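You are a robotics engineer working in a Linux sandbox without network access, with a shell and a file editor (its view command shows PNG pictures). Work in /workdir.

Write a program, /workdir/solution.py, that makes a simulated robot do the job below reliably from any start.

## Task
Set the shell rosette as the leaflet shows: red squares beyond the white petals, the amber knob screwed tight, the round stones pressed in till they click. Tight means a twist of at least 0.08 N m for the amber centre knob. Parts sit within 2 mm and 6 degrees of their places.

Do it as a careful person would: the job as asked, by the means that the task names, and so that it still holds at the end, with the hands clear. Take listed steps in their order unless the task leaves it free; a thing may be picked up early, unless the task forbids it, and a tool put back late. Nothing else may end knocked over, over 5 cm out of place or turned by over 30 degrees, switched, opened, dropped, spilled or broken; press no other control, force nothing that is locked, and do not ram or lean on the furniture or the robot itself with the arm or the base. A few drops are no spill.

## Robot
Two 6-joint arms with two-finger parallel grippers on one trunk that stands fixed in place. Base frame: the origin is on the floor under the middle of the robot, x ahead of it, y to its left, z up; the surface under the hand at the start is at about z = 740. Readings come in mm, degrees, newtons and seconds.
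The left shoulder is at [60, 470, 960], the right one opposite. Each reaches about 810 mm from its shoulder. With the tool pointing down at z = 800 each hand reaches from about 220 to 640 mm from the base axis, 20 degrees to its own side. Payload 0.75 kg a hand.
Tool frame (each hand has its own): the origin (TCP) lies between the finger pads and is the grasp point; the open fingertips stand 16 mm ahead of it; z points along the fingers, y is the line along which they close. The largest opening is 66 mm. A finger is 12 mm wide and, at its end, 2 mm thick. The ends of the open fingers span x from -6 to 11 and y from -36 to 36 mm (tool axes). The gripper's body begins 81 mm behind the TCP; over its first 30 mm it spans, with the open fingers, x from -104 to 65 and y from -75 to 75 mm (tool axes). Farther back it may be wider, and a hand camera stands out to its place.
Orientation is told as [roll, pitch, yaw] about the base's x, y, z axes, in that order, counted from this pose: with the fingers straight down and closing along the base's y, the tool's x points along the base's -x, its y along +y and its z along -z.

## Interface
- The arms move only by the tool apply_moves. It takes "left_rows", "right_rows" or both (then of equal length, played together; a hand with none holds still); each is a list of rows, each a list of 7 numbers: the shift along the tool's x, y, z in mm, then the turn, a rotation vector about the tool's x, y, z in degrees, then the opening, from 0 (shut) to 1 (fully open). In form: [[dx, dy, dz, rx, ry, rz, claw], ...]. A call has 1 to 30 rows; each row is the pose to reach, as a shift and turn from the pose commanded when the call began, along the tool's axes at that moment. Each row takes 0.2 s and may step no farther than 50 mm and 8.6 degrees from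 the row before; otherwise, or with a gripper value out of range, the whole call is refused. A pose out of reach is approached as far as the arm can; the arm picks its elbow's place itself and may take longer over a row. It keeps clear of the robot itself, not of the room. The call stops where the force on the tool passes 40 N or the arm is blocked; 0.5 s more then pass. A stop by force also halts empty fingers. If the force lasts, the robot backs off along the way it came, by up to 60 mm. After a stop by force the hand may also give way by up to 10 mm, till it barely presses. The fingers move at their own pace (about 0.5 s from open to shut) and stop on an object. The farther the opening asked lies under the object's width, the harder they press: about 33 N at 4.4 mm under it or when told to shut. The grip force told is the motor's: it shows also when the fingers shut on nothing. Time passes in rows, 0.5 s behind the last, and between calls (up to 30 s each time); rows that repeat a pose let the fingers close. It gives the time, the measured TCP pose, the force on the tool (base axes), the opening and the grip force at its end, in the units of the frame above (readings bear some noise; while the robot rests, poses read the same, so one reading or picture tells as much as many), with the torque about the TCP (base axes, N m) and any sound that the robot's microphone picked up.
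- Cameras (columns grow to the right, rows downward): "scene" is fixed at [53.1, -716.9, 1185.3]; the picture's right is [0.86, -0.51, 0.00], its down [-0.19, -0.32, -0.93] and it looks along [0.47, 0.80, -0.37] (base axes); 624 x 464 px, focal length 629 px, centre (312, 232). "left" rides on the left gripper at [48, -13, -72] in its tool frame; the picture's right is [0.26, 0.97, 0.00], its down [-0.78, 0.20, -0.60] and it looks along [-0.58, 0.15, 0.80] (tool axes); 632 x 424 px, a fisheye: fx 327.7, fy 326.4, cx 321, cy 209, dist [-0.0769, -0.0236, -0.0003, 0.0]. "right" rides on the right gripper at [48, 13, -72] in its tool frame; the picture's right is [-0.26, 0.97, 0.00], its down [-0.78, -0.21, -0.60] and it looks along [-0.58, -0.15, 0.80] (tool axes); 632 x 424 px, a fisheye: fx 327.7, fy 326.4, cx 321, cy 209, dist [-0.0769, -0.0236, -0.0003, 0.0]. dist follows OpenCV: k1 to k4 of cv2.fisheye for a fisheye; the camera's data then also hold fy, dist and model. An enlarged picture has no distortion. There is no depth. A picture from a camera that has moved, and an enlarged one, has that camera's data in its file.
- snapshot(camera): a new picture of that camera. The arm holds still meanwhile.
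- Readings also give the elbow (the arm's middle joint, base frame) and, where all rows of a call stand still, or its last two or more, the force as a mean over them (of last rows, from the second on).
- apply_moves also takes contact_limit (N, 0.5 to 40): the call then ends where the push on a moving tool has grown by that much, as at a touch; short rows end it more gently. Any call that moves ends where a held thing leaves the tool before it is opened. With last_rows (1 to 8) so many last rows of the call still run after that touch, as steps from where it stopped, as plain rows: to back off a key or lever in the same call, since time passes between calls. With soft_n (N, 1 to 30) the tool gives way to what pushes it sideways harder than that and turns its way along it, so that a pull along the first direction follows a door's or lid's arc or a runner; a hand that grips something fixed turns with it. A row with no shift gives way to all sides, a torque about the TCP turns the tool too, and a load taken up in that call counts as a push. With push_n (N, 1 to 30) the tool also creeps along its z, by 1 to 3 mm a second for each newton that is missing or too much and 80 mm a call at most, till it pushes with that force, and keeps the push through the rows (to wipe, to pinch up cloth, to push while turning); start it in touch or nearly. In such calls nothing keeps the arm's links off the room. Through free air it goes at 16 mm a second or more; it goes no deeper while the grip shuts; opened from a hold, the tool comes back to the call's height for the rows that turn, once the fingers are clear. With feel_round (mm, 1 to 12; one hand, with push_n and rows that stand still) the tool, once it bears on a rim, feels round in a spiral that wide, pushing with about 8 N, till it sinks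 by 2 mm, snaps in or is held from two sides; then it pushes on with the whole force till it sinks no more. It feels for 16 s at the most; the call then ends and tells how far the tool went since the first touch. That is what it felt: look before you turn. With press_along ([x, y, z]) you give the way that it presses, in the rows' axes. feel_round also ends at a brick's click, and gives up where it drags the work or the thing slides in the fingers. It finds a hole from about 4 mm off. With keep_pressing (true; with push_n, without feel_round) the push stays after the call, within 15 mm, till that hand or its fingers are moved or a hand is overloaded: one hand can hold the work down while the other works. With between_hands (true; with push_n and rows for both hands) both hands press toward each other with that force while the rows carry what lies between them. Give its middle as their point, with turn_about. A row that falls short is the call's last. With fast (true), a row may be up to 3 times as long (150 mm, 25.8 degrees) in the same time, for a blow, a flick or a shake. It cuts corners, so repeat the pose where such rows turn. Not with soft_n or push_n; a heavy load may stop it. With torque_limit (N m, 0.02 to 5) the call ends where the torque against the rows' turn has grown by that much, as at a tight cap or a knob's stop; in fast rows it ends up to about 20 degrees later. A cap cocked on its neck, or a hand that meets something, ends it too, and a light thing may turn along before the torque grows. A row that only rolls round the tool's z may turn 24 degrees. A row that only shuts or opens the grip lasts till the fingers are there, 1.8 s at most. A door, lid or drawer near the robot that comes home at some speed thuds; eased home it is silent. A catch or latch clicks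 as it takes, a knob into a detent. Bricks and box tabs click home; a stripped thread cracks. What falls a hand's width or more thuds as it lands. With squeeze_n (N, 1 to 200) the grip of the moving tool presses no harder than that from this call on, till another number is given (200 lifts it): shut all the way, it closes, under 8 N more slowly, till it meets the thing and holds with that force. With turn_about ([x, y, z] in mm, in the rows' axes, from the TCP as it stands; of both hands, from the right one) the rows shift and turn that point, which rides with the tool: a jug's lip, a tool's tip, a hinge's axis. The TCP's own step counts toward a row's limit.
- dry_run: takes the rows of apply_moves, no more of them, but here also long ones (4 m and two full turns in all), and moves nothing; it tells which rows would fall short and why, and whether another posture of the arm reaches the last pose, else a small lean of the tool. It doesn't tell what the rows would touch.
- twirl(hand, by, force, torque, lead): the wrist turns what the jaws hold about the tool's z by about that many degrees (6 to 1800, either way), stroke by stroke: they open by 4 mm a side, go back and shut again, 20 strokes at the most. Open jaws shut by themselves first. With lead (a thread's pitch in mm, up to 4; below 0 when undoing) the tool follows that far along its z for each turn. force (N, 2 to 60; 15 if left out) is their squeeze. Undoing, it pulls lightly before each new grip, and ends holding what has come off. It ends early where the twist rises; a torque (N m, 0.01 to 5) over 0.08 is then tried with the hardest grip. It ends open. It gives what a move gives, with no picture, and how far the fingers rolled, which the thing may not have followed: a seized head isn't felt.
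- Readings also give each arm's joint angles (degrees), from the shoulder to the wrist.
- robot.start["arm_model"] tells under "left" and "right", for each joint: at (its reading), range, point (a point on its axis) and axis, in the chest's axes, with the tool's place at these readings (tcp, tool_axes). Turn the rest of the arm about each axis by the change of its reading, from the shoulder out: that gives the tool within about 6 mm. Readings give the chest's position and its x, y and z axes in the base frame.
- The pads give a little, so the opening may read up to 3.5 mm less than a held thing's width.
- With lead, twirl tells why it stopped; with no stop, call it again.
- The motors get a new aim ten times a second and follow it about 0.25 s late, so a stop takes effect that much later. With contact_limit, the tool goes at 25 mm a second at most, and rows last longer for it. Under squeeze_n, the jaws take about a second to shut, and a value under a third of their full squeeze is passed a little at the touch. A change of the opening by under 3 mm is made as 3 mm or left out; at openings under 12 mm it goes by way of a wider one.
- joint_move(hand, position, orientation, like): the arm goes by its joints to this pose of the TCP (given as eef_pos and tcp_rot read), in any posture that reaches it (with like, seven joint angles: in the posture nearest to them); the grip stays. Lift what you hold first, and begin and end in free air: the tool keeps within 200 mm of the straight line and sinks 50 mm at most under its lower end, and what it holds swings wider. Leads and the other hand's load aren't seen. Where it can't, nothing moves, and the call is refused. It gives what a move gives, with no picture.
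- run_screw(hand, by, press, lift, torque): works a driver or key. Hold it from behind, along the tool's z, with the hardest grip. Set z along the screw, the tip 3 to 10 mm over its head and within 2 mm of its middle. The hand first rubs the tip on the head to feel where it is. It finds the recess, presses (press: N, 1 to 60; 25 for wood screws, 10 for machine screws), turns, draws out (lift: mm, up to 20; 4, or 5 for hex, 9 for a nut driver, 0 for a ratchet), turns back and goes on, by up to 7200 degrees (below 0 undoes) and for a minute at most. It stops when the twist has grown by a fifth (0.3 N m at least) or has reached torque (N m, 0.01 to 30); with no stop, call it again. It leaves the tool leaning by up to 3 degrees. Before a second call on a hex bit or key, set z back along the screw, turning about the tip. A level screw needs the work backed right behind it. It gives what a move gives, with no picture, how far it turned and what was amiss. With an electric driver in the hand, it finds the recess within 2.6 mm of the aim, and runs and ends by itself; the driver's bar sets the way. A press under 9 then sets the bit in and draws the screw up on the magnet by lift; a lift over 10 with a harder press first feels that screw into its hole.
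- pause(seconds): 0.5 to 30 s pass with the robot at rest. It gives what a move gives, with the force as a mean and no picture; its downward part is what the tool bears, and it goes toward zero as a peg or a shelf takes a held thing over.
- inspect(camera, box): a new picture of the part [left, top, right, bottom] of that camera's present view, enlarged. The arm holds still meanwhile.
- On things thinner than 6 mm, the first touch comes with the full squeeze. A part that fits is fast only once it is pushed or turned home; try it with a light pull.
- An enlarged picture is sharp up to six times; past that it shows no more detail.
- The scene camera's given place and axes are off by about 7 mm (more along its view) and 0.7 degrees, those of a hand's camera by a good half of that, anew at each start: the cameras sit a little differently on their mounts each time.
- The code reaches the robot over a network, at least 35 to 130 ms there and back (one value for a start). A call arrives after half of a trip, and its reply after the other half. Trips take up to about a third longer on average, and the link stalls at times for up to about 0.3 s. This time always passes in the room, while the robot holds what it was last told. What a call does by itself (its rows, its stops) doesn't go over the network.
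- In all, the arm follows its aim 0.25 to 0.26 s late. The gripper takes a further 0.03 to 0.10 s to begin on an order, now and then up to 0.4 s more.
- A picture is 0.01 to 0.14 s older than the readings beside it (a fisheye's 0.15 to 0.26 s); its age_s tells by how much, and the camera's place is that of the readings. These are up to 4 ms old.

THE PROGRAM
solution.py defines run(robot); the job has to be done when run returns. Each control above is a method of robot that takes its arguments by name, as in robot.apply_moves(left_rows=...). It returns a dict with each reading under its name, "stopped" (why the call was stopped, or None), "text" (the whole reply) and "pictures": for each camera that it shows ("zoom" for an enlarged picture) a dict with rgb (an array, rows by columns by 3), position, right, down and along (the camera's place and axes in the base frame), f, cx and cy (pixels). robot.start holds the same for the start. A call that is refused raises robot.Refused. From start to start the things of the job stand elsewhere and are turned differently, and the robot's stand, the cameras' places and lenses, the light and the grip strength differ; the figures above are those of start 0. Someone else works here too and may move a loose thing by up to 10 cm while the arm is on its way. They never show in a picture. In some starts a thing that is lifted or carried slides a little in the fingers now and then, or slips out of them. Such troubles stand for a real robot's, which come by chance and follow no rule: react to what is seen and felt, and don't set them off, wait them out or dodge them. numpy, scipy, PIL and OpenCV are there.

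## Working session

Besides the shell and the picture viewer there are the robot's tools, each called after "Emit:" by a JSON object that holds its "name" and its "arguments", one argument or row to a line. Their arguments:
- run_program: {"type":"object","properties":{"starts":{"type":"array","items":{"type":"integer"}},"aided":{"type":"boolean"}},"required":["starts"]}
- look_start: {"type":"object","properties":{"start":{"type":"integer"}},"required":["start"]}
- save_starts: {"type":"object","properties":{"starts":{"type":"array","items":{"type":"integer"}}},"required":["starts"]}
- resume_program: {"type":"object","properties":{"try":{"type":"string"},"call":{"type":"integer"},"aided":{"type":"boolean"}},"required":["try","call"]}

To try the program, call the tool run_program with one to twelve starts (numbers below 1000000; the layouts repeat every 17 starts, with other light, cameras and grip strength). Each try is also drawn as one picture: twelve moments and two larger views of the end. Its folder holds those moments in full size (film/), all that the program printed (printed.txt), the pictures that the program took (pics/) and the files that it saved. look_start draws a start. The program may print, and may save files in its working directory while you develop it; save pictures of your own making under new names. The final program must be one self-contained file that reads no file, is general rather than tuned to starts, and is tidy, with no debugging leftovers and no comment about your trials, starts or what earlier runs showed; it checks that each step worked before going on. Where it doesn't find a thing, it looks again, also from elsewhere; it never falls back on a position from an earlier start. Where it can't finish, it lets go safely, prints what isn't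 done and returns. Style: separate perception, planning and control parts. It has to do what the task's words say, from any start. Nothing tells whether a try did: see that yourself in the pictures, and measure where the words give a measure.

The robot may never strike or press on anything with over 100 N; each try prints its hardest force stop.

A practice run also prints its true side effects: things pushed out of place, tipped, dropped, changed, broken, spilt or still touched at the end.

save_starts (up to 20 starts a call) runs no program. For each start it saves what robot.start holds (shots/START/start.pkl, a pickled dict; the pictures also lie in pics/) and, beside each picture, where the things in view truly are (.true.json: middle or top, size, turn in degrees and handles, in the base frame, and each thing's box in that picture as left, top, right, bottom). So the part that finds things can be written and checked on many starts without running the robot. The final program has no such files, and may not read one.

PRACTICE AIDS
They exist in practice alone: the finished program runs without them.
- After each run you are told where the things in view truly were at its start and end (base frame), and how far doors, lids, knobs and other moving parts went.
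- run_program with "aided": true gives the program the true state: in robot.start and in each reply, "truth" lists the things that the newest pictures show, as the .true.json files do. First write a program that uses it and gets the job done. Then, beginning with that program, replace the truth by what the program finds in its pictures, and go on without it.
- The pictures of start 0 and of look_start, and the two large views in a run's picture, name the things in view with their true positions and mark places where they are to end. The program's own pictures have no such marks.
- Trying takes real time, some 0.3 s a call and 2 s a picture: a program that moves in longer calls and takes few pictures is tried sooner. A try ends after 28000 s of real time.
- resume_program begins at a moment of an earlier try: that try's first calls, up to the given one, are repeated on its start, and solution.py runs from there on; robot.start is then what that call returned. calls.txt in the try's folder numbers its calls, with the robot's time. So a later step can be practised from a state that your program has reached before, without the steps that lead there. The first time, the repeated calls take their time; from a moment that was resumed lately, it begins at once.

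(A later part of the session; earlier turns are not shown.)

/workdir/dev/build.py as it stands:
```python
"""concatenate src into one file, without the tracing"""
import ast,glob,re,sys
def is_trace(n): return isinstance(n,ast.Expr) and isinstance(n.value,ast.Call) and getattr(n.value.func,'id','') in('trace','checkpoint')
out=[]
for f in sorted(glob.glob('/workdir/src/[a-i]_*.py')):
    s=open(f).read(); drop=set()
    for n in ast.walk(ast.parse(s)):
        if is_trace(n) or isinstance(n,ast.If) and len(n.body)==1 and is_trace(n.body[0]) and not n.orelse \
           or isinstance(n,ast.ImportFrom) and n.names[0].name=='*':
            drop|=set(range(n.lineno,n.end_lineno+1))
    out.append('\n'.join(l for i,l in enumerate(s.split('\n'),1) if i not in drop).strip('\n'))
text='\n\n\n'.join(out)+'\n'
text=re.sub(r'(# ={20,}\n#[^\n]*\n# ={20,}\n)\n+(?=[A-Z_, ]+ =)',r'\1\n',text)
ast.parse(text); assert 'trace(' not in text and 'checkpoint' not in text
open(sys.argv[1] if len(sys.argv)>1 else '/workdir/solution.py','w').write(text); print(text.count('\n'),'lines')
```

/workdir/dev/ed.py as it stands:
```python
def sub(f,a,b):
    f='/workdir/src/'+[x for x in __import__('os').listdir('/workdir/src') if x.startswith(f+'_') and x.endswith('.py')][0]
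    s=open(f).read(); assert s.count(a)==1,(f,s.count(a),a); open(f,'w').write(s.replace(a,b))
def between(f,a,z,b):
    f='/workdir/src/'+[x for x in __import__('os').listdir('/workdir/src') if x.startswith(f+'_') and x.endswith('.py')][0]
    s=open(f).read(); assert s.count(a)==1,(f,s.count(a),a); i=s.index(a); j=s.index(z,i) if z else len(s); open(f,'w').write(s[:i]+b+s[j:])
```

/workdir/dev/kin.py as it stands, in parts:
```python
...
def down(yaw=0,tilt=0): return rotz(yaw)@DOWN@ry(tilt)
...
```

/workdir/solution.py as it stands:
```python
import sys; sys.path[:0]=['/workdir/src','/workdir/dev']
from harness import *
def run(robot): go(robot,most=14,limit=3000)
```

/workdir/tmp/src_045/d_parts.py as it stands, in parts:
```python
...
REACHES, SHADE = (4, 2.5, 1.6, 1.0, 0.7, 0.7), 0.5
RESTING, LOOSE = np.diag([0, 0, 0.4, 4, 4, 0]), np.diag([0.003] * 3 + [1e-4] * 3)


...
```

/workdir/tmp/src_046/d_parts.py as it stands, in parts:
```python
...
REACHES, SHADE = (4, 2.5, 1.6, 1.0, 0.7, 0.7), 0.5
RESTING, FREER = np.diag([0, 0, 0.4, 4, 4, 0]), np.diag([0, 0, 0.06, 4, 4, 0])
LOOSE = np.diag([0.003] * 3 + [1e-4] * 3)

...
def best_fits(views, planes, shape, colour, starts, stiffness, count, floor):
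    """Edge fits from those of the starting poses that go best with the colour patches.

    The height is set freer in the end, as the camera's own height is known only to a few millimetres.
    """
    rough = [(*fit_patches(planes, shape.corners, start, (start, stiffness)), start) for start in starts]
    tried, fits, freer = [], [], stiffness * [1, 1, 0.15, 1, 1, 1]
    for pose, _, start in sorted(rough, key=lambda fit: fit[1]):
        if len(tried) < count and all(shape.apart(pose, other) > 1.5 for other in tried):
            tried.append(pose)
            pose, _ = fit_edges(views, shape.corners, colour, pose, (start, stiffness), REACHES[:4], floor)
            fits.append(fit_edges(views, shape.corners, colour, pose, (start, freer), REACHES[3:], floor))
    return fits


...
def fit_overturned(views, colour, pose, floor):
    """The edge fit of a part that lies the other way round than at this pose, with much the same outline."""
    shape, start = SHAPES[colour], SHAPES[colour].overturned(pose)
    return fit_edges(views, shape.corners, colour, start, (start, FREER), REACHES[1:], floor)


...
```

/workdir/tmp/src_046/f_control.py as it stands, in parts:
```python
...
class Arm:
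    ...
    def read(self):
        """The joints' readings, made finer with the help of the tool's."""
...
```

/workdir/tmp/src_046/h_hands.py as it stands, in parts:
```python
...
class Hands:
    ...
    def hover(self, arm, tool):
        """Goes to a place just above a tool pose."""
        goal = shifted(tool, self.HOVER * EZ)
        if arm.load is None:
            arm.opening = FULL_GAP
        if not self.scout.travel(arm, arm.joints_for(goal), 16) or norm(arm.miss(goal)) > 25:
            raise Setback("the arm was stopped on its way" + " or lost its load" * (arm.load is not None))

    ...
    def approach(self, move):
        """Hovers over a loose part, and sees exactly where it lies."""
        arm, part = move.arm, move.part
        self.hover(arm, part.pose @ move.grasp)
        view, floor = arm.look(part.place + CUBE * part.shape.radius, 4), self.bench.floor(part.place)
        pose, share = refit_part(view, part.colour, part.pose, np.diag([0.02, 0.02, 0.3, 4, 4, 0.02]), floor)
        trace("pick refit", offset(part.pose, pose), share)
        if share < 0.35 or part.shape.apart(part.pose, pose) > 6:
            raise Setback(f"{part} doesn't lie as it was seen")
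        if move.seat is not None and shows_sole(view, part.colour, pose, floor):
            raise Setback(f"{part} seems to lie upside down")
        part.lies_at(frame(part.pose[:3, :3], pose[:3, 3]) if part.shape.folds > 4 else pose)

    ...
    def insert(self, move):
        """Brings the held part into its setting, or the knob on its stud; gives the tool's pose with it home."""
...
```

```bash
cd /workdir; cat > /tmp/e.py <<'E'
import sys; sys.path.insert(0,'/workdir/dev')
from ed import *
sub('d','''RESTING, FREER = np.diag([0, 0, 0.4, 4, 4, 0]), np.diag([0, 0, 0.06, 4, 4, 0])
LOOSE = np.diag([0.003] * 3 + [1e-4] * 3)''','''RESTING, LOOSE = np.diag([0, 0, 0.4, 4, 4, 0]), np.diag([0.003] * 3 + [1e-4] * 3)
FREER_HEIGHT = np.array([1, 1, 0.15, 1, 1, 1])''')
sub('d','stiffness * [1, 1, 0.15, 1, 1, 1]','stiffness * FREER_HEIGHT')
sub('d','(start, FREER), REACHES[1:]','(start, RESTING * FREER_HEIGHT), REACHES[1:]')
sub('h','''        arm, part = move.arm, move.part
        self.hover(arm, move.drop)
''','''        """Sets the held part down on the mat, and lets go only if it has got right down."""
        arm, part = move.arm, move.part
        self.hover(arm, move.drop)
''')
E
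python3 /tmp/e.py; python3 dev/build.py; wc -l solution.py; awk 'length>120' solution.py | head; grep -n -i -E "trace\(|checkpoint|truth|open\(|pickle|/workdir|start [0-9]|trial|earlier run|TODO|__import__|traceback" solution.py; python3 -m pyflakes solution.py 2>&1 | head; python3 - <<'E'
import ast,re,builtins
s=open('/workdir/solution.py').read(); t=ast.parse(s)
names=[n.name for n in ast.walk(t) if isinstance(n,(ast.FunctionDef,ast.ClassDef))]
names+=[x.id for n in t.body if isinstance(n,ast.Assign) for y in n.targets for x in ast.walk(y) if isinstance(x,ast.Name)]
print('unused',[n for n in set(names) if len(re.findall(r'\b'+n+r'\b',s))<2 and not n.startswith('__')])
for f in ast.walk(t):
    if isinstance(f,ast.FunctionDef):
        st={x.id for x in ast.walk(f) if isinstance(x,ast.Name) and isinstance(x.ctx,ast.Store)}|{a.arg for a in f.args.args}
        ld={x.id for x in ast.walk(f) if isinstance(x,ast.Name) and isinstance(x.ctx,ast.Load)}
        u=st-ld-{'_','self'}
        if u: print(f.name,'unused',u)
import importlib.util; sp=importlib.util.spec_from_file_location('s','/workdir/solution.py'); m=importlib.util.module_from_spec(sp); sp.loader.exec_module(m)
allst={x.id for x in ast.walk(t) if isinstance(x,ast.Name) and isinstance(x.ctx,ast.Store)}|{a.arg for f in ast.walk(t) if isinstance(f,(ast.FunctionDef,ast.Lambda)) for a in f.args.args+([f.args.vararg] if f.args.vararg else [])+([f.args.kwarg] if f.args.kwarg else [])}|set(names)|{h.name for h in ast.walk(t) if isinstance(h,ast.ExceptHandler)}
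print('undefined',{x.id for x in ast.walk(t) if isinstance(x,ast.Name)}-allst-set(vars(m))-set(dir(builtins)))
E
sed -n 1,40p solution.py; grep -n -A1 "^# ====" solution.py | grep -E "# [A-Z]"
```

```text
2346 lines
2346 solution.py
python3.13: No module named pyflakes
unused []
undefined set()
"""Sets the shell rosette: knob, petals, round stones and squares, in the leaflet's order.

Lengths are in mm and angles in degrees; poses are 4 x 4 matrices in the base frame.
"""
import itertools

import cv2
import numpy as np
from scipy import ndimage, optimize

# ======================================================================================
# Geometry
# ======================================================================================

EX, EY, EZ = np.eye(3)
DOWN = np.diag([-1.0, 1.0, -1.0])
CUBE = np.array(list(itertools.product((-1, 1), repeat=3)))


def rot(vector):
    """Rotation matrix of a rotation vector."""
    return cv2.Rodrigues(np.radians(np.asarray(vector, float)))[0]


def rotvec(matrix):
    return np.degrees(cv2.Rodrigues(np.ascontiguousarray(matrix[:3, :3]))[0].ravel())


def about(axis, angle):
    """Rotation matrices about the coordinate axis 0, 1 or 2, for one angle or many."""
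    angle = np.radians(angle)
    i, j = (axis + 1) % 3, (axis + 2) % 3
    matrix = np.zeros(np.shape(angle) + (3, 3))
    matrix[..., axis, axis] = 1
    matrix[..., i, i] = matrix[..., j, j] = np.cos(angle)
    matrix[..., j, i] = np.sin(angle)
    matrix[..., i, j] = -matrix[..., j, i]
    return matrix


12-# Geometry
149-# The kit: shapes of the plaque and of the parts
301-# Perception: pictures, the plaque, and the calibration of the arms against it
508-# Perception: the parts, by their colours and their outlines
912-# Planning: the bench, free room, routes and viewpoints
1080-# Planning: grasps, and chains of them that bring a part to a seat
1353-# Control: one arm with its hand and camera
1595-# Looking about: moves made for the sake of a picture
1864-# Handling: picking, putting down, seating, screwing, pressing and dragging
2156-# The job: what comes next
```

```bash
cd /workdir; sed -i 's/^# Looking about: moves made for the sake of a picture/# Control: moves made for the sake of a picture/' src/g_scout.py; sed -i 's/^# Handling: picking/# Control: picking/' src/h_hands.py; python3 dev/build.py; python3 -m py_compile solution.py && cp solution.py tmp/built_047.py; md5sum solution.py; ls -d runs/*_start13[1-9] runs/*_start14[0-2] 2>/dev/null; tail -32 solution.py
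```

```text
2346 lines
c36607570b0c312ba403e91e0e7969d8  solution.py
            if part.shape is not KNOB and not part.sits_in(view, plaque):
                arm, used = scout.nearest_arm(part.place), []
                if not any(scout.close_in(arm, part, used) and scout.sees_set(arm, part) for _ in range(2)):
                    part.seat, part.pose, part.fast = None, None, False
                    raise Setback(f"{part} doesn't sit in its setting")
        self.done = True

    def withdraw(self):
        """Lets go, and takes the hands clear."""
        for arm in sorted(self.arms, key=lambda arm: arm is not self.scout.active):
            try:
                self.hands.stand_clear(arm)
            except (Setback, GiveUp):
                self.hands.let_go(arm)
            self.scout.park(arm, self.scout.ALOFT)

    def report(self):
        counts = {colour: len(self.bench.free_seats(colour)) for colour in SHAPES}
        missing = [f"{count} {colour} to set" for colour, count in counts.items() if count]
        missing += [f"{part} to fasten" for part in self.unfastened()]
        missing += ["the last check"] * (not self.done)
        return f"Not done: {', '.join(missing)}." if missing else "The rosette is set."


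def run(robot):
    job = Job(robot)
    for stage in (job.work, job.withdraw):
        try:
            stage()
        except Exception as reason:
            print(f"Stopping: {reason}.")
    print(job.report())
```

Emit:
{"name": "run_program", "arguments": {
  "starts": [131,132,133,134,135,136,137,138,139,140,141,142],
  "aided": false
}}

```text
start 131: the program ran to its end; ended at 1800 s after 954 calls; force stops 0; side effects: none; picture: runs/047_start131/film.png
truly, at the start (base frame, mm): round plaque middle [580.0, -23.0, 764.0], turned -90.0 degrees; white shell petal middle [510.0, 286.0, 757.0], turned -62.0 degrees; red square stone middle [529.0, -249.0, 757.0], turned 49.0 degrees; pink shell petal middle [475.0, 159.0, 757.0], turned -135.0 degrees; blue square stone middle [490.0, -203.0, 757.0], turned -105.0 degrees; white shell petal middle [476.0, 225.0, 757.0], turned -20.0 degrees; red square stone middle [490.0, -268.0, 757.0], turned -98.0 degrees; pink shell petal middle [624.0, 170.0, 757.0], turned 82.0 degrees; blue square stone middle [660.0, -191.0, 757.0], turned 52.0 degrees; white shell petal middle [632.0, 284.0, 757.0], turned 64.0 degrees; red square stone middle [678.0, -275.0, 757.0], turned 155.0 degrees; pink shell petal middle [556.0, 209.0, 757.0], turned -50.0 degrees; blue square stone middle [587.0, -218.0, 757.0], turned -79.0 degrees; teal round stone middle [367.0, 189.0, 747.0], turned 174.0 degrees; teal round stone middle [390.0, 106.0, 757.0], turned 0.0 degrees; teal round stone middle [412.0, 52.0, 757.0], turned -64.0 degrees
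truly, at the end (base frame, mm): round plaque middle [577.0, -20.0, 764.0], turned -88.0 degrees; white shell petal middle [554.0, 16.0, 777.0], turned 122.0 degrees; red square stone middle [538.0, -92.0, 777.0], turned 17.0 degrees; pink shell petal middle [597.0, 18.0, 777.0], turned 62.0 degrees; blue square stone middle [620.0, -90.0, 777.0], turned -103.0 degrees; white shell petal middle [557.0, -57.0, 777.0], turned -119.0 degrees; red square stone middle [533.0, 49.0, 777.0], turned -13.0 degrees; pink shell petal middle [534.0, -21.0, 777.0], turned -178.0 degrees; blue square stone middle [615.0, 52.0, 777.0], turned 17.0 degrees; white shell petal middle [620.0, -19.0, 777.0], turned 2.0 degrees; red square stone middle [658.0, -17.0, 777.0], turned -133.0 degrees; pink shell petal middle [600.0, -56.0, 777.0], turned -58.0 degrees; blue square stone middle [495.0, -22.0, 777.0], turned -43.0 degrees; teal round stone middle [510.0, 16.0, 777.0], turned 126.0 degrees; teal round stone middle [512.0, -60.0, 778.0], turned 35.0 degrees; teal round stone middle [574.0, 56.0, 777.0], turned -8.0 degrees
The rosette is set.

start 132: the program ran to its end; ended at 1726 s after 878 calls; force stops 0; side effects: none; picture: runs/047_start132/film.png
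truly, at the start (base frame, mm): round plaque middle [480.0, 27.0, 764.0], turned -90.0 degrees; white shell petal middle [465.0, 282.0, 757.0], turned 5.0 degrees; red square stone middle [460.0, -218.0, 757.0], turned -84.0 degrees; pink shell petal middle [412.0, 182.0, 757.0], turned 114.0 degrees; blue square stone middle [407.0, -139.0, 757.0], turned 32.0 degrees; white shell petal middle [436.0, 352.0, 753.0], turned 88.0 degrees; red square stone middle [424.0, -234.0, 757.0], turned -108.0 degrees; pink shell petal middle [579.0, 186.0, 757.0], turned -149.0 degrees; blue square stone middle [581.0, -153.0, 757.0], turned -75.0 degrees; white shell petal middle [615.0, 318.0, 753.0], turned -23.0 degrees; red square stone middle [568.0, -224.0, 757.0], turned 176.0 degrees; pink shell petal middle [465.0, 207.0, 757.0], turned 175.0 degrees; blue square stone middle [531.0, -117.0, 757.0], turned -31.0 degrees; teal round stone middle [305.0, 206.0, 757.0], turned 0.0 degrees; teal round stone middle [290.0, 157.0, 757.0], turned 84.0 degrees; teal round stone middle [285.0, 97.0, 757.0], turned -55.0 degrees
truly, at the end (base frame, mm): round plaque middle [481.0, 26.0, 764.0], turned -89.0 degrees; white shell petal middle [460.0, -11.0, 777.0], turned -119.0 degrees; red square stone middle [441.0, -46.0, 777.0], turned -74.0 degrees; pink shell petal middle [438.0, 25.0, 777.0], turned -179.0 degrees; blue square stone middle [523.0, -44.0, 777.0], turned -14.0 degrees; white shell petal middle [458.0, 63.0, 777.0], turned 121.0 degrees; red square stone middle [438.0, 96.0, 777.0], turned -104.0 degrees; pink shell petal middle [503.0, -10.0, 777.0], turned -58.0 degrees; blue square stone middle [520.0, 98.0, 777.0], turned -74.0 degrees; white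 shell petal middle [523.0, 27.0, 777.0], turned 1.0 degrees; red square stone middle [563.0, 28.0, 777.0], turned -134.0 degrees; pink shell petal middle [501.0, 64.0, 777.0], turned 62.0 degrees; blue square stone middle [399.0, 24.0, 777.0], turned -44.0 degrees; teal round stone middle [483.0, -50.0, 777.0], turned 141.0 degrees; teal round stone middle [414.0, 62.0, 777.0], turned 76.0 degrees; teal round stone middle [546.0, 66.0, 777.0], turned -45.0 degrees
Setback: the white petal sits badly in the fingers.
The rosette is set.

start 133: the program ran to its end; ended at 1848 s after 930 calls; force stops 0; side effects: none; picture: runs/047_start133/film.png
truly, at the start (base frame, mm): round plaque middle [530.0, 77.0, 764.0], turned -90.0 degrees; white shell petal middle [516.0, 356.0, 757.0], turned 76.0 degrees; red square stone middle [510.0, -168.0, 757.0], turned -84.0 degrees; pink shell petal middle [440.0, 257.0, 757.0], turned -10.0 degrees; blue square stone middle [403.0, -81.0, 757.0], turned 116.0 degrees; white shell petal middle [440.0, 332.0, 757.0], turned 10.0 degrees; red square stone middle [460.0, -198.0, 757.0], turned 117.0 degrees; pink shell petal middle [659.0, 247.0, 754.0], turned -38.0 degrees; blue square stone middle [623.0, -93.0, 757.0], turned -134.0 degrees; white shell petal middle [603.0, 309.0, 757.0], turned -39.0 degrees; red square stone middle [628.0, -255.0, 749.0], turned 37.0 degrees; pink shell petal middle [515.0, 257.0, 757.0], turned 175.0 degrees; blue square stone middle [561.0, -146.0, 757.0], turned 174.0 degrees; teal round stone middle [352.0, 272.0, 757.0], turned 26.0 degrees; teal round stone middle [351.0, 206.0, 757.0], turned 15.0 degrees; teal round stone middle [346.0, 148.0, 757.0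], turned 24.0 degrees
truly, at the end (base frame, mm): round plaque middle [536.0, 87.0, 764.0], turned -90.0 degrees; white shell petal middle [579.0, 87.0, 777.0], turned 0.0 degrees; red square stone middle [496.0, 16.0, 777.0], turned -75.0 degrees; pink shell petal middle [557.0, 124.0, 777.0], turned 61.0 degrees; blue square stone middle [577.0, 16.0, 777.0], turned 165.0 degrees; white shell petal middle [514.0, 124.0, 777.0], turned 120.0 degrees; red square stone middle [494.0, 158.0, 777.0], turned 166.0 degrees; pink shell petal middle [558.0, 50.0, 777.0], turned -59.0 degrees; blue square stone middle [576.0, 158.0, 777.0], turned -165.0 degrees; white shell petal middle [515.0, 50.0, 777.0], turned -119.0 degrees; red square stone middle [618.0, 87.0, 777.0], turned -45.0 degrees; pink shell petal middle [494.0, 87.0, 777.0], turned -180.0 degrees; blue square stone middle [454.0, 86.0, 777.0], turned -135.0 degrees; teal round stone middle [537.0, 11.0, 777.0], turned -58.0 degrees; teal round stone middle [471.0, 49.0, 777.0], turned 4.0 degrees; teal round stone middle [535.0, 163.0, 777.0], turned 48.0 degrees
Setback: the arm was stopped on its way or lost its load.
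Setback: the teal round stone doesn't lie as it was seen.
Setback: the teal round stone isn't where it was seen.
The rosette is set.

start 134: the program ran to its end; ended at 1854 s after 930 calls; force stops 0; side effects: none; picture: runs/047_start134/film.png
truly, at the start (base frame, mm): round plaque middle [500.0, -41.0, 764.0], turned -92.0 degrees; white shell petal middle [450.0, 293.0, 747.0], turned 0.0 degrees; red square stone middle [494.0, -266.0, 757.0], turned 40.0 degrees; pink shell petal middle [376.0, 118.0, 757.0], turned -22.0 degrees; blue square stone middle [408.0, -200.0, 757.0], turned -61.0 degrees; white shell petal middle [358.0, 237.0, 757.0], turned 44.0 degrees; red square stone middle [404.0, -250.0, 757.0], turned 34.0 degrees; pink shell petal middle [564.0, 155.0, 757.0], turned -150.0 degrees; blue square stone middle [532.0, -225.0, 757.0], turned -75.0 degrees; white shell petal middle [542.0, 243.0, 757.0], turned 159.0 degrees; red square stone middle [528.0, -327.0, 757.0], turned -133.0 degrees; pink shell petal middle [442.0, 114.0, 757.0], turned 31.0 degrees; blue square stone middle [497.0, -227.0, 757.0], turned 110.0 degrees; teal round stone middle [313.0, 135.0, 757.0], turned -89.0 degrees; teal round stone middle [299.0, 84.0, 757.0], turned -124.0 degrees; teal round stone middle [326.0, -8.0, 757.0], turned 90.0 degrees
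truly, at the end (base frame, mm): round plaque middle [569.0, -90.0, 764.0], turned -96.0 degrees; white shell petal middle [612.0, -95.0, 777.0], turned -6.0 degrees; red square stone middle [536.0, -15.0, 777.0], turned 69.0 degrees; pink shell petal middle [587.0, -130.0, 777.0], turned -66.0 degrees; blue square stone middle [488.0, -81.0, 777.0], turned -51.0 degrees; white shell petal middle [552.0, -51.0, 777.0], turned 114.0 degrees; red square stone middle [520.0, -156.0, 777.0], turned 9.0 degrees; pink shell petal middle [527.0, -85.0, 777.0], turned 173.0 degrees; blue square stone middle [617.0, -24.0, 777.0], turned -171.0 degrees; white shell petal middle [544.0, -124.0, 777.0], turned -127.0 degrees; red square stone middle [650.0, -99.0, 777.0], turned -142.0 degrees; pink shell petal middle [594.0, -55.0, 777.0], turned 54.0 degrees; blue square stone middle [602.0, -165.0, 777.0], turned 159.0 degrees; teal round stone middle [578.0, -15.0, 777.0], turned -92.0 degrees; teal round stone middle [500.0, -121.0, 777.0], turned -137.0 degrees; teal round stone middle [508.0, -45.0, 778.0], turned 147.0 degrees
Setback: the plaque isn't where it was seen.
The rosette is set.

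start 135: the program ran to its end; ended at 1868 s after 952 calls; force stops 0; side effects: none; picture: runs/047_start135/film.png
truly, at the start (base frame, mm): round plaque middle [531.0, -8.0, 764.0], turned -90.0 degrees; white shell petal middle [517.0, 247.0, 757.0], turned 5.0 degrees; red square stone middle [562.0, -346.0, 747.0], turned 4.0 degrees; pink shell petal middle [442.0, 172.0, 757.0], turned -10.0 degrees; blue square stone middle [474.0, -221.0, 757.0], turned -115.0 degrees; white shell petal middle [438.0, 274.0, 757.0], turned 113.0 degrees; red square stone middle [413.0, -275.0, 757.0], turned 159.0 degrees; pink shell petal middle [632.0, 146.0, 757.0], turned -4.0 degrees; blue square stone middle [587.0, -168.0, 757.0], turned 120.0 degrees; white shell petal middle [583.0, 191.0, 757.0], turned -149.0 degrees; red square stone middle [587.0, -279.0, 757.0], turned -115.0 degrees; pink shell petal middle [517.0, 172.0, 757.0], turned 175.0 degrees; blue square stone middle [502.0, -179.0, 757.0], turned -87.0 degrees; teal round stone middle [372.0, 163.0, 757.0], turned -90.0 degrees; teal round stone middle [391.0, 114.0, 757.0], turned -19.0 degrees; teal round stone middle [386.0, 58.0, 757.0], turned -28.0 degrees
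truly, at the end (base frame, mm): round plaque middle [528.0, -5.0, 764.0], turned -96.0 degrees; white shell petal middle [503.0, -40.0, 777.0], turned -126.0 degrees; red square stone middle [609.0, -14.0, 777.0], turned 39.0 degrees; pink shell petal middle [553.0, 30.0, 777.0], turned 54.0 degrees; blue square stone middle [561.0, -80.0, 777.0], turned -111.0 degrees; white shell petal middle [570.0, -9.0, 777.0], turned -5.0 degrees; red square stone middle [480.0, -71.0, 777.0], turned 99.0 degrees; pink shell petal middle [545.0, -44.0, 777.0], turned -67.0 degrees; blue square stone middle [575.0, 62.0, 777.0], turned 99.0 degrees; white shell petal middle [510.0, 34.0, 777.0], turned 115.0 degrees; red square stone middle [494.0, 70.0, 777.0], turned -21.0 degrees; pink shell petal middle [485.0, -1.0, 777.0], turned 175.0 degrees; blue square stone middle [446.0, 3.0, 777.0], turned -51.0 degrees; teal round stone middle [466.0, 39.0, 777.0], turned -90.0 degrees; teal round stone middle [597.0, 26.0, 777.0], turned -4.0 degrees; teal round stone middle [590.0, -49.0, 777.0], turned -98.0 degrees
Setback: the teal round stone doesn't lie as it was seen.
Setback: the teal round stone isn't where it was seen.
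The rosette is set.

start 136: the program ran to its end; ended at 1731 s after 869 calls; force stops 0; side effects: none; picture: runs/047_start136/film.png
truly, at the start (base frame, mm): round plaque middle [480.0, 35.0, 764.0], turned -90.0 degrees; white shell petal middle [447.0, 304.0, 757.0], turned 28.0 degrees; red square stone middle [499.0, -203.0, 757.0], turned 157.0 degrees; pink shell petal middle [375.0, 183.0, 757.0], turned 178.0 degrees; blue square stone middle [390.0, -97.0, 757.0], turned -70.0 degrees; white shell petal middle [358.0, 279.0, 757.0], turned -176.0 degrees; red square stone middle [383.0, -266.0, 757.0], turned -121.0 degrees; pink shell petal middle [551.0, 190.0, 757.0], turned -59.0 degrees; blue square stone middle [553.0, -134.0, 757.0], turned -77.0 degrees; white shell petal middle [581.0, 250.0, 757.0], turned 47.0 degrees; red square stone middle [516.0, -313.0, 747.0], turned -7.0 degrees; pink shell petal middle [434.0, 211.0, 757.0], turned -24.0 degrees; blue square stone middle [462.0, -115.0, 757.0], turned 70.0 degrees; teal round stone middle [324.0, 237.0, 757.0], turned -94.0 degrees; teal round stone middle [321.0, 150.0, 757.0], turned -90.0 degrees; teal round stone middle [289.0, 108.0, 757.0], turned 10.0 degrees
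truly, at the end (base frame, mm): round plaque middle [484.0, 38.0, 764.0], turned -91.0 degrees; white shell petal middle [527.0, 38.0, 777.0], turned -1.0 degrees; red square stone middle [442.0, -32.0, 777.0], turned 104.0 degrees; pink shell petal middle [441.0, 39.0, 777.0], turned 179.0 degrees; blue square stone middle [525.0, 109.0, 777.0], turned 104.0 degrees; white shell petal middle [462.0, 2.0, 777.0], turned -121.0 degrees; red square stone middle [443.0, 109.0, 777.0], turned -16.0 degrees; pink shell petal middle [505.0, 1.0, 777.0], turned -61.0 degrees; blue square stone middle [524.0, -34.0, 777.0], turned -16.0 degrees; white shell petal middle [463.0, 76.0, 777.0], turned 119.0 degrees; red square stone middle [566.0, 37.0, 777.0], turned 44.0 degrees; pink shell petal middle [506.0, 75.0, 777.0], turned 59.0 degrees; blue square stone middle [402.0, 39.0, 777.0], turned -136.0 degrees; teal round stone middle [418.0, 1.0, 777.0], turned -99.0 degrees; teal round stone middle [419.0, 77.0, 777.0], turned -91.0 degrees; teal round stone middle [485.0, 114.0, 777.0], turned 26.0 degrees
Setback: the pink petal slipped from the fingers.
The rosette is set.

start 137: the program ran to its end; ended at 1924 s after 945 calls; force stops 0; side effects: none; picture: runs/047_start137/film.png
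truly, at the start (base frame, mm): round plaque middle [530.0, -23.0, 764.0], turned -90.0 degrees; white shell petal middle [515.0, 232.0, 757.0], turned 5.0 degrees; red square stone middle [505.0, -245.0, 757.0], turned 140.0 degrees; pink shell petal middle [455.0, 139.0, 757.0], turned -115.0 degrees; blue square stone middle [468.0, -226.0, 757.0], turned 100.0 degrees; white shell petal middle [440.0, 232.0, 757.0], turned 10.0 degrees; red square stone middle [435.0, -360.0, 747.0], turned 162.0 degrees; pink shell petal middle [621.0, 124.0, 757.0], turned -30.0 degrees; blue square stone middle [584.0, -181.0, 757.0], turned 90.0 degrees; white shell petal middle [594.0, 205.0, 757.0], turned -29.0 degrees; red square stone middle [614.0, -296.0, 757.0], turned 45.0 degrees; pink shell petal middle [515.0, 157.0, 757.0], turned 175.0 degrees; blue square stone middle [510.0, -203.0, 757.0], turned -91.0 degrees; teal round stone middle [393.0, 104.0, 757.0], turned 167.0 degrees; teal round stone middle [300.0, 66.0, 747.0], turned -107.0 degrees; teal round stone middle [314.0, 23.0, 750.0], turned 87.0 degrees
truly, at the end (base frame, mm): round plaque middle [528.0, -21.0, 764.0], turned -87.0 degrees; white shell petal middle [509.0, -59.0, 777.0], turned -118.0 degrees; red square stone middle [490.0, -94.0, 777.0], turned 108.0 degrees; pink shell petal middle [547.0, 16.0, 777.0], turned 64.0 degrees; blue square stone middle [572.0, -91.0, 777.0], turned 168.0 degrees; white shell petal middle [505.0, 15.0, 777.0], turned 124.0 degrees; red square stone middle [483.0, 47.0, 777.0], turned 168.0 degrees; pink shell petal middle [551.0, -58.0, 777.0], turned -57.0 degrees; blue square stone middle [446.0, -25.0, 777.0], turned 138.0 degrees; white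 shell petal middle [571.0, -19.0, 777.0], turned 3.0 degrees; red square stone middle [610.0, -18.0, 777.0], turned 48.0 degrees; pink shell petal middle [485.0, -23.0, 777.0], turned -177.0 degrees; blue square stone middle [565.0, 52.0, 777.0], turned -72.0 degrees; teal round stone middle [525.0, 54.0, 777.0], turned -176.0 degrees; teal round stone middle [596.0, -56.0, 777.0], turned -148.0 degrees; teal round stone middle [592.0, 20.0, 777.0], turned -91.0 degrees
Setback: the white petal slipped from the fingers.
The rosette is set.

start 138: the program ran to its end; ended at 1794 s after 920 calls; force stops 0; side effects: none; picture: runs/047_start138/film.png
truly, at the start (base frame, mm): round plaque middle [556.0, -1.0, 764.0], turned -96.0 degrees; white shell petal middle [514.0, 261.0, 757.0], turned 43.0 degrees; red square stone middle [530.0, -224.0, 757.0], turned -68.0 degrees; pink shell petal middle [443.0, 192.0, 757.0], turned 26.0 degrees; blue square stone middle [459.0, -204.0, 757.0], turned -87.0 degrees; white shell petal middle [410.0, 271.0, 757.0], turned 69.0 degrees; red square stone middle [406.0, -276.0, 757.0], turned 113.0 degrees; pink shell petal middle [610.0, 243.0, 757.0], turned 163.0 degrees; blue square stone middle [568.0, -179.0, 757.0], turned -44.0 degrees; white shell petal middle [609.0, 326.0, 757.0], turned 86.0 degrees; red square stone middle [587.0, -275.0, 757.0], turned 87.0 degrees; pink shell petal middle [515.0, 207.0, 757.0], turned 175.0 degrees; blue square stone middle [505.0, -183.0, 757.0], turned 34.0 degrees; teal round stone middle [386.0, 184.0, 757.0], turned -163.0 degrees; teal round stone middle [312.0, 152.0, 750.0], turned 97.0 degrees; teal round stone middle [387.0, 135.0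, 757.0], turned 63.0 degrees
truly, at the end (base frame, mm): round plaque middle [557.0, 0.0, 764.0], turned -97.0 degrees; white shell petal middle [540.0, 39.0, 777.0], turned 113.0 degrees; red square stone middle [508.0, -65.0, 777.0], turned -82.0 degrees; pink shell petal middle [583.0, 34.0, 777.0], turned 54.0 degrees; blue square stone middle [588.0, -76.0, 777.0], turned -22.0 degrees; white shell petal middle [531.0, -34.0, 777.0], turned -128.0 degrees; red square stone middle [525.0, 75.0, 777.0], turned 158.0 degrees; pink shell petal middle [573.0, -40.0, 777.0], turned -68.0 degrees; blue square stone middle [606.0, 65.0, 777.0], turned -82.0 degrees; white shell petal middle [599.0, -6.0, 777.0], turned -7.0 degrees; red square stone middle [638.0, -11.0, 777.0], turned 128.0 degrees; pink shell petal middle [514.0, 5.0, 777.0], turned 173.0 degrees; blue square stone middle [476.0, 9.0, 777.0], turned 38.0 degrees; teal round stone middle [567.0, 75.0, 777.0], turned -146.0 degrees; teal round stone middle [618.0, -46.0, 777.0], turned 143.0 degrees; teal round stone middle [487.0, -30.0, 777.0], turned 56.0 degrees
The rosette is set.

start 139: the program ran to its end; ended at 1778 s after 898 calls; force stops 0; side effects: none; picture: runs/047_start139/film.png
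truly, at the start (base frame, mm): round plaque middle [556.0, 55.0, 764.0], turned 179.0 degrees; white shell petal middle [477.0, 358.0, 757.0], turned 13.0 degrees; red square stone middle [484.0, -204.0, 757.0], turned -130.0 degrees; pink shell petal middle [417.0, 272.0, 757.0], turned 171.0 degrees; blue square stone middle [404.0, -96.0, 757.0], turned 124.0 degrees; white shell petal middle [439.0, 312.0, 757.0], turned 9.0 degrees; red square stone middle [419.0, -246.0, 757.0], turned -125.0 degrees; pink shell petal middle [591.0, 277.0, 757.0], turned 96.0 degrees; blue square stone middle [600.0, -100.0, 757.0], turned -160.0 degrees; white shell petal middle [564.0, 370.0, 756.0], turned 112.0 degrees; red square stone middle [531.0, -245.0, 757.0], turned -14.0 degrees; pink shell petal middle [524.0, 262.0, 757.0], turned 168.0 degrees; blue square stone middle [451.0, -113.0, 757.0], turned 178.0 degrees; teal round stone middle [355.0, 168.0, 757.0], turned 179.0 degrees; teal round stone middle [332.0, 115.0, 757.0], turned 166.0 degrees; teal round stone middle [388.0, 95.0, 757.0], turned 133.0 degrees
truly, at the end (base frame, mm): round plaque middle [557.0, 54.0, 764.0], turned 180.0 degrees; white shell petal middle [557.0, 97.0, 777.0], turned 89.0 degrees; red square stone middle [486.0, 13.0, 777.0], turned -105.0 degrees; pink shell petal middle [594.0, 75.0, 777.0], turned 29.0 degrees; blue square stone middle [486.0, 95.0, 777.0], turned -165.0 degrees; white shell petal middle [520.0, 33.0, 777.0], turned -151.0 degrees; red square stone middle [627.0, 12.0, 777.0], turned -166.0 degrees; pink shell petal middle [557.0, 11.0, 777.0], turned -90.0 degrees; blue square stone middle [628.0, 94.0, 777.0], turned -105.0 degrees; white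 shell petal middle [594.0, 32.0, 777.0], turned -31.0 degrees; red square stone middle [557.0, 136.0, 777.0], turned 45.0 degrees; pink shell petal middle [520.0, 76.0, 777.0], turned 150.0 degrees; blue square stone middle [556.0, -29.0, 777.0], turned 135.0 degrees; teal round stone middle [520.0, 120.0, 777.0], turned -168.0 degrees; teal round stone middle [481.0, 54.0, 777.0], turned 167.0 degrees; teal round stone middle [596.0, 119.0, 777.0], turned 86.0 degrees
The rosette is set.

start 140: the program ran to its end; ended at 1648 s after 826 calls; force stops 0; side effects: none; picture: runs/047_start140/film.png
truly, at the start (base frame, mm): round plaque middle [483.0, 20.0, 764.0], turned -17.0 degrees; white shell petal middle [468.0, 342.0, 757.0], turned 103.0 degrees; red square stone middle [421.0, -242.0, 757.0], turned -74.0 degrees; pink shell petal middle [403.0, 218.0, 757.0], turned -12.0 degrees; blue square stone middle [368.0, -164.0, 757.0], turned 39.0 degrees; white shell petal middle [406.0, 293.0, 757.0], turned 8.0 degrees; red square stone middle [348.0, -202.0, 757.0], turned 118.0 degrees; pink shell petal middle [575.0, 248.0, 757.0], turned 94.0 degrees; blue square stone middle [489.0, -159.0, 757.0], turned 177.0 degrees; white shell petal middle [555.0, 317.0, 757.0], turned -132.0 degrees; red square stone middle [559.0, -258.0, 757.0], turned -31.0 degrees; pink shell petal middle [471.0, 196.0, 757.0], turned 176.0 degrees; blue square stone middle [427.0, -153.0, 757.0], turned 55.0 degrees; teal round stone middle [330.0, 245.0, 757.0], turned -6.0 degrees; teal round stone middle [304.0, 170.0, 757.0], turned -119.0 degrees; teal round stone middle [315.0, 113.0, 757.0], turned -51.0 degrees
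truly, at the end (base frame, mm): round plaque middle [452.0, 64.0, 764.0], turned -22.0 degrees; white shell petal middle [436.0, 25.0, 777.0], turned -112.0 degrees; red square stone middle [401.0, 128.0, 777.0], turned -7.0 degrees; pink shell petal middle [467.0, 104.0, 777.0], turned 68.0 degrees; blue square stone middle [502.0, -1.0, 777.0], turned 83.0 degrees; white shell petal middle [425.0, 98.0, 777.0], turned 128.0 degrees; red square stone middle [421.0, -12.0, 777.0], turned 113.0 degrees; pink shell petal middle [478.0, 31.0, 777.0], turned -51.0 degrees; blue square stone middle [371.0, 52.0, 777.0], turned -127.0 degrees; white shell petal middle [494.0, 70.0, 777.0], turned 8.0 degrees; red square stone middle [532.0, 76.0, 777.0], turned -37.0 degrees; pink shell petal middle [409.0, 58.0, 777.0], turned -172.0 degrees; blue square stone middle [482.0, 140.0, 777.0], turned -67.0 degrees; teal round stone middle [462.0, -11.0, 777.0], turned -156.0 degrees; teal round stone middle [392.0, 17.0, 777.0], turned -114.0 degrees; teal round stone middle [441.0, 139.0, 777.0], turned -64.0 degrees
Setback: the amber knob slipped from the fingers.
The rosette is set.

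start 141: the program ran to its end; ended at 1783 s after 900 calls; force stops 0; side effects: none; picture: runs/047_start141/film.png
truly, at the start (base frame, mm): round plaque middle [480.0, 127.0, 764.0], turned -90.0 degrees; white shell petal middle [455.0, 376.0, 757.0], turned 55.0 degrees; red square stone middle [519.0, -145.0, 757.0], turned 8.0 degrees; pink shell petal middle [359.0, 319.0, 757.0], turned -100.0 degrees; blue square stone middle [440.0, -74.0, 757.0], turned 56.0 degrees; white shell petal middle [360.0, 390.0, 757.0], turned 144.0 degrees; red square stone middle [399.0, -170.0, 757.0], turned -31.0 degrees; pink shell petal middle [552.0, 335.0, 757.0], turned -144.0 degrees; blue square stone middle [556.0, -65.0, 757.0], turned -150.0 degrees; white shell petal middle [613.0, 355.0, 747.0], turned 88.0 degrees; red square stone middle [555.0, -175.0, 757.0], turned 123.0 degrees; pink shell petal middle [465.0, 307.0, 757.0], turned 175.0 degrees; blue square stone middle [460.0, -26.0, 757.0], turned -28.0 degrees; teal round stone middle [265.0, 299.0, 747.0], turned 27.0 degrees; teal round stone middle [267.0, 217.0, 747.0], turned 124.0 degrees; teal round stone middle [269.0, 171.0, 752.0], turned 177.0 degrees
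truly, at the end (base frame, mm): round plaque middle [479.0, 126.0, 764.0], turned -96.0 degrees; white shell petal middle [454.0, 91.0, 777.0], turned -126.0 degrees; red square stone middle [560.0, 117.0, 777.0], turned 39.0 degrees; pink shell petal middle [504.0, 160.0, 777.0], turned 53.0 degrees; blue square stone middle [527.0, 192.0, 777.0], turned 9.0 degrees; white shell petal middle [461.0, 165.0, 777.0], turned 114.0 degrees; red square stone middle [430.0, 60.0, 777.0], turned 9.0 degrees; pink shell petal middle [496.0, 87.0, 777.0], turned -66.0 degrees; blue square stone middle [397.0, 134.0, 777.0], turned -141.0 degrees; white shell petal middle [521.0, 121.0, 777.0], turned -6.0 degrees; red square stone middle [445.0, 200.0, 777.0], turned 159.0 degrees; pink shell petal middle [436.0, 131.0, 777.0], turned 174.0 degrees; blue square stone middle [511.0, 51.0, 777.0], turned -21.0 degrees; teal round stone middle [471.0, 50.0, 777.0], turned -138.0 degrees; teal round stone middle [409.0, 95.0, 777.0], turned -36.0 degrees; teal round stone middle [548.0, 157.0, 777.0], turned -127.0 degrees
Setback: the teal round stone doesn't sit in its setting.
The rosette is set.

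start 142: the program ran to its end; ended at 1852 s after 932 calls; force stops 0; side effects: none; picture: runs/047_start142/film.png
truly, at the start (base frame, mm): round plaque middle [480.0, 127.0, 764.0], turned -90.0 degrees; white shell petal middle [465.0, 382.0, 757.0], turned 5.0 degrees; red square stone middle [494.0, -122.0, 757.0], turned -157.0 degrees; pink shell petal middle [390.0, 307.0, 757.0], turned -10.0 degrees; blue square stone middle [390.0, -53.0, 757.0], turned -105.0 degrees; white shell petal middle [386.0, 413.0, 757.0], turned 152.0 degrees; red square stone middle [439.0, -197.0, 747.0], turned -4.0 degrees; pink shell petal middle [576.0, 311.0, 757.0], turned -104.0 degrees; blue square stone middle [513.0, -75.0, 757.0], turned -36.0 degrees; white shell petal middle [586.0, 364.0, 757.0], turned -3.0 degrees; red square stone middle [521.0, -169.0, 757.0], turned -44.0 degrees; pink shell petal middle [465.0, 307.0, 757.0], turned 175.0 degrees; blue square stone middle [467.0, -74.0, 757.0], turned 53.0 degrees; teal round stone middle [336.0, 296.0, 757.0], turned 73.0 degrees; teal round stone middle [282.0, 256.0, 757.0], turned -113.0 degrees; teal round stone middle [263.0, 166.0, 750.0], turned -90.0 degrees
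truly, at the end (base frame, mm): round plaque middle [487.0, 135.0, 764.0], turned -91.0 degrees; white shell petal middle [465.0, 98.0, 777.0], turned -121.0 degrees; red square stone middle [445.0, 65.0, 777.0], turned -166.0 degrees; pink shell petal middle [509.0, 171.0, 777.0], turned 59.0 degrees; blue square stone middle [529.0, 205.0, 777.0], turned 14.0 degrees; white shell petal middle [467.0, 172.0, 777.0], turned 119.0 degrees; red square stone middle [447.0, 206.0, 777.0], turned -16.0 degrees; pink shell petal middle [508.0, 98.0, 777.0], turned -61.0 degrees; blue square stone middle [527.0, 63.0, 777.0], turned -17.0 degrees; white shell petal middle [530.0, 134.0, 777.0], turned -1.0 degrees; red square stone middle [569.0, 134.0, 777.0], turned -46.0 degrees; pink shell petal middle [445.0, 136.0, 777.0], turned 179.0 degrees; blue square stone middle [405.0, 136.0, 777.0], turned 134.0 degrees; teal round stone middle [422.0, 174.0, 777.0], turned 75.0 degrees; teal round stone middle [421.0, 98.0, 777.0], turned -113.0 degrees; teal round stone middle [552.0, 96.0, 777.0], turned 138.0 degrees
The rosette is set.
```

```bash
cd /workdir && md5sum solution.py tmp/built_047.py && ls runs | tail -15 && sed -n 1,80p dev/ends.py
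```

```text
c36607570b0c312ba403e91e0e7969d8  solution.py
c36607570b0c312ba403e91e0e7969d8  tmp/built_047.py
046_start128
046_start129
046_start130
047_start131
047_start132
047_start133
047_start134
047_start135
047_start136
047_start137
047_start138
047_start139
047_start140
047_start141
047_start142
"""the last picture of the whole rosette in each try of a run"""
import sys,glob,json,cv2,numpy as np
ims=[]
for d in sorted(glob.glob(f'/workdir/runs/{sys.argv[1]}_*'),key=lambda d:int(d.split('start')[1])):
    fs=sorted(glob.glob(d+'/pics/*_zoom.png'),key=lambda f:int(f.split('/')[-1].split('_')[0]))
    for f in fs[::-1]:
        j=json.load(open(f[:-4]+'.json'))
        if 632/j['f']*(j['position'][2]-775)/-j['along'][2]>200 and j['position'][2]>915: break
    im=cv2.imread(f); im=np.clip(im*(110/np.median(im[...,1]))**0.6,0,255).astype(np.uint8); im=cv2.resize(im,(420,420),interpolation=cv2.INTER_AREA)
    cv2.putText(im,d.split('_')[-1]+' '+f.split('/')[-1][:4]+f' of {fs[-1].split("/")[-1][:4]}',(5,20),0,0.6,(0,255,255),2); ims.append(im)
while len(ims)%4: ims.append(0*ims[0])
cv2.imwrite('/workdir/tmp/a.png',np.vstack([np.hstack(ims[i:i+4]) for i in range(0,len(ims),4)]))
```

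```bash
cd /workdir && python3 dev/ends.py 047 && ls runs/047_start131 && head -c 1500 runs/047_start131/calls.txt && cat runs/047_start13{3,4}/printed.txt runs/047_start140/printed.txt
```

```text
calls.txt
film
film.png
pics
printed.txt
solution.py
1 0.8 s joint_move
2 7.4 s apply_moves
3 8.8 s apply_moves
4 9.7 s joint_move
5 14.7 s apply_moves
6 19.1 s apply_moves
7 22.6 s apply_moves
8 22.7 s inspect
9 23.1 s inspect
10 23.7 s inspect
11 29.5 s apply_moves
12 35.1 s apply_moves
13 40.0 s apply_moves
14 40.1 s inspect
15 40.5 s inspect
16 47.0 s apply_moves
17 49.0 s apply_moves
18 49.2 s inspect
19 52.4 s apply_moves
20 52.5 s inspect
21 56.8 s apply_moves
22 57.8 s apply_moves
23 57.9 s inspect
24 61.3 s apply_moves
25 61.4 s inspect
26 68.1 s apply_moves
27 68.2 s inspect
28 73.6 s apply_moves
29 73.7 s inspect
30 76.3 s apply_moves
31 76.4 s inspect
32 81.4 s apply_moves
33 86.0 s apply_moves
34 86.1 s inspect
35 88.1 s apply_moves
36 90.0 s apply_moves
37 90.0 s inspect
38 91.7 s apply_moves
39 91.8 s inspect
40 93.4 s apply_moves
41 93.5 s inspect
42 96.1 s apply_moves
43 96.2 s inspect
44 99.0 s apply_moves
45 99.1 s inspect
46 101.4 s apply_moves
47 101.5 s inspect
48 108.1 s apply_moves
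49 109.7 s apply_moves
50 114.8 s apply_moves
51 118.2 s apply_moves
52 118.3 s inspect
53 118.7 s inspect
54 124.8 s apply_moves
55 130.5 s apply_moves
56 136.1 s apply_moves
57 137.1 s apply_moves
58 137.2 s inspect
59 137.6 s inspect
60 141.9 s apply_moves
61 142.0 s inspect
62 145.4 s apply_moves
63 145.5 s inspect
64 149.2 s apply_moves
65 149.3 s inspect
66 155.1 s apply_moves
67 156.9 s apply_moves
68 157.0 s inspect
69 161.4 s apply_moves
70 161.5 s inspect
71 164.8 s apply_moves
72 164.9 s inspect
73 168.3 s apply_movSetback: the arm was stopped on its way or lost its load.
Setback: the teal round stone doesn't lie as it was seen.
Setback: the teal round stone isn't where it was seen.
The rosette is set.
Setback: the plaque isn't where it was seen.
The rosette is set.
Setback: the amber knob slipped from the fingers.
The rosette is set.
```

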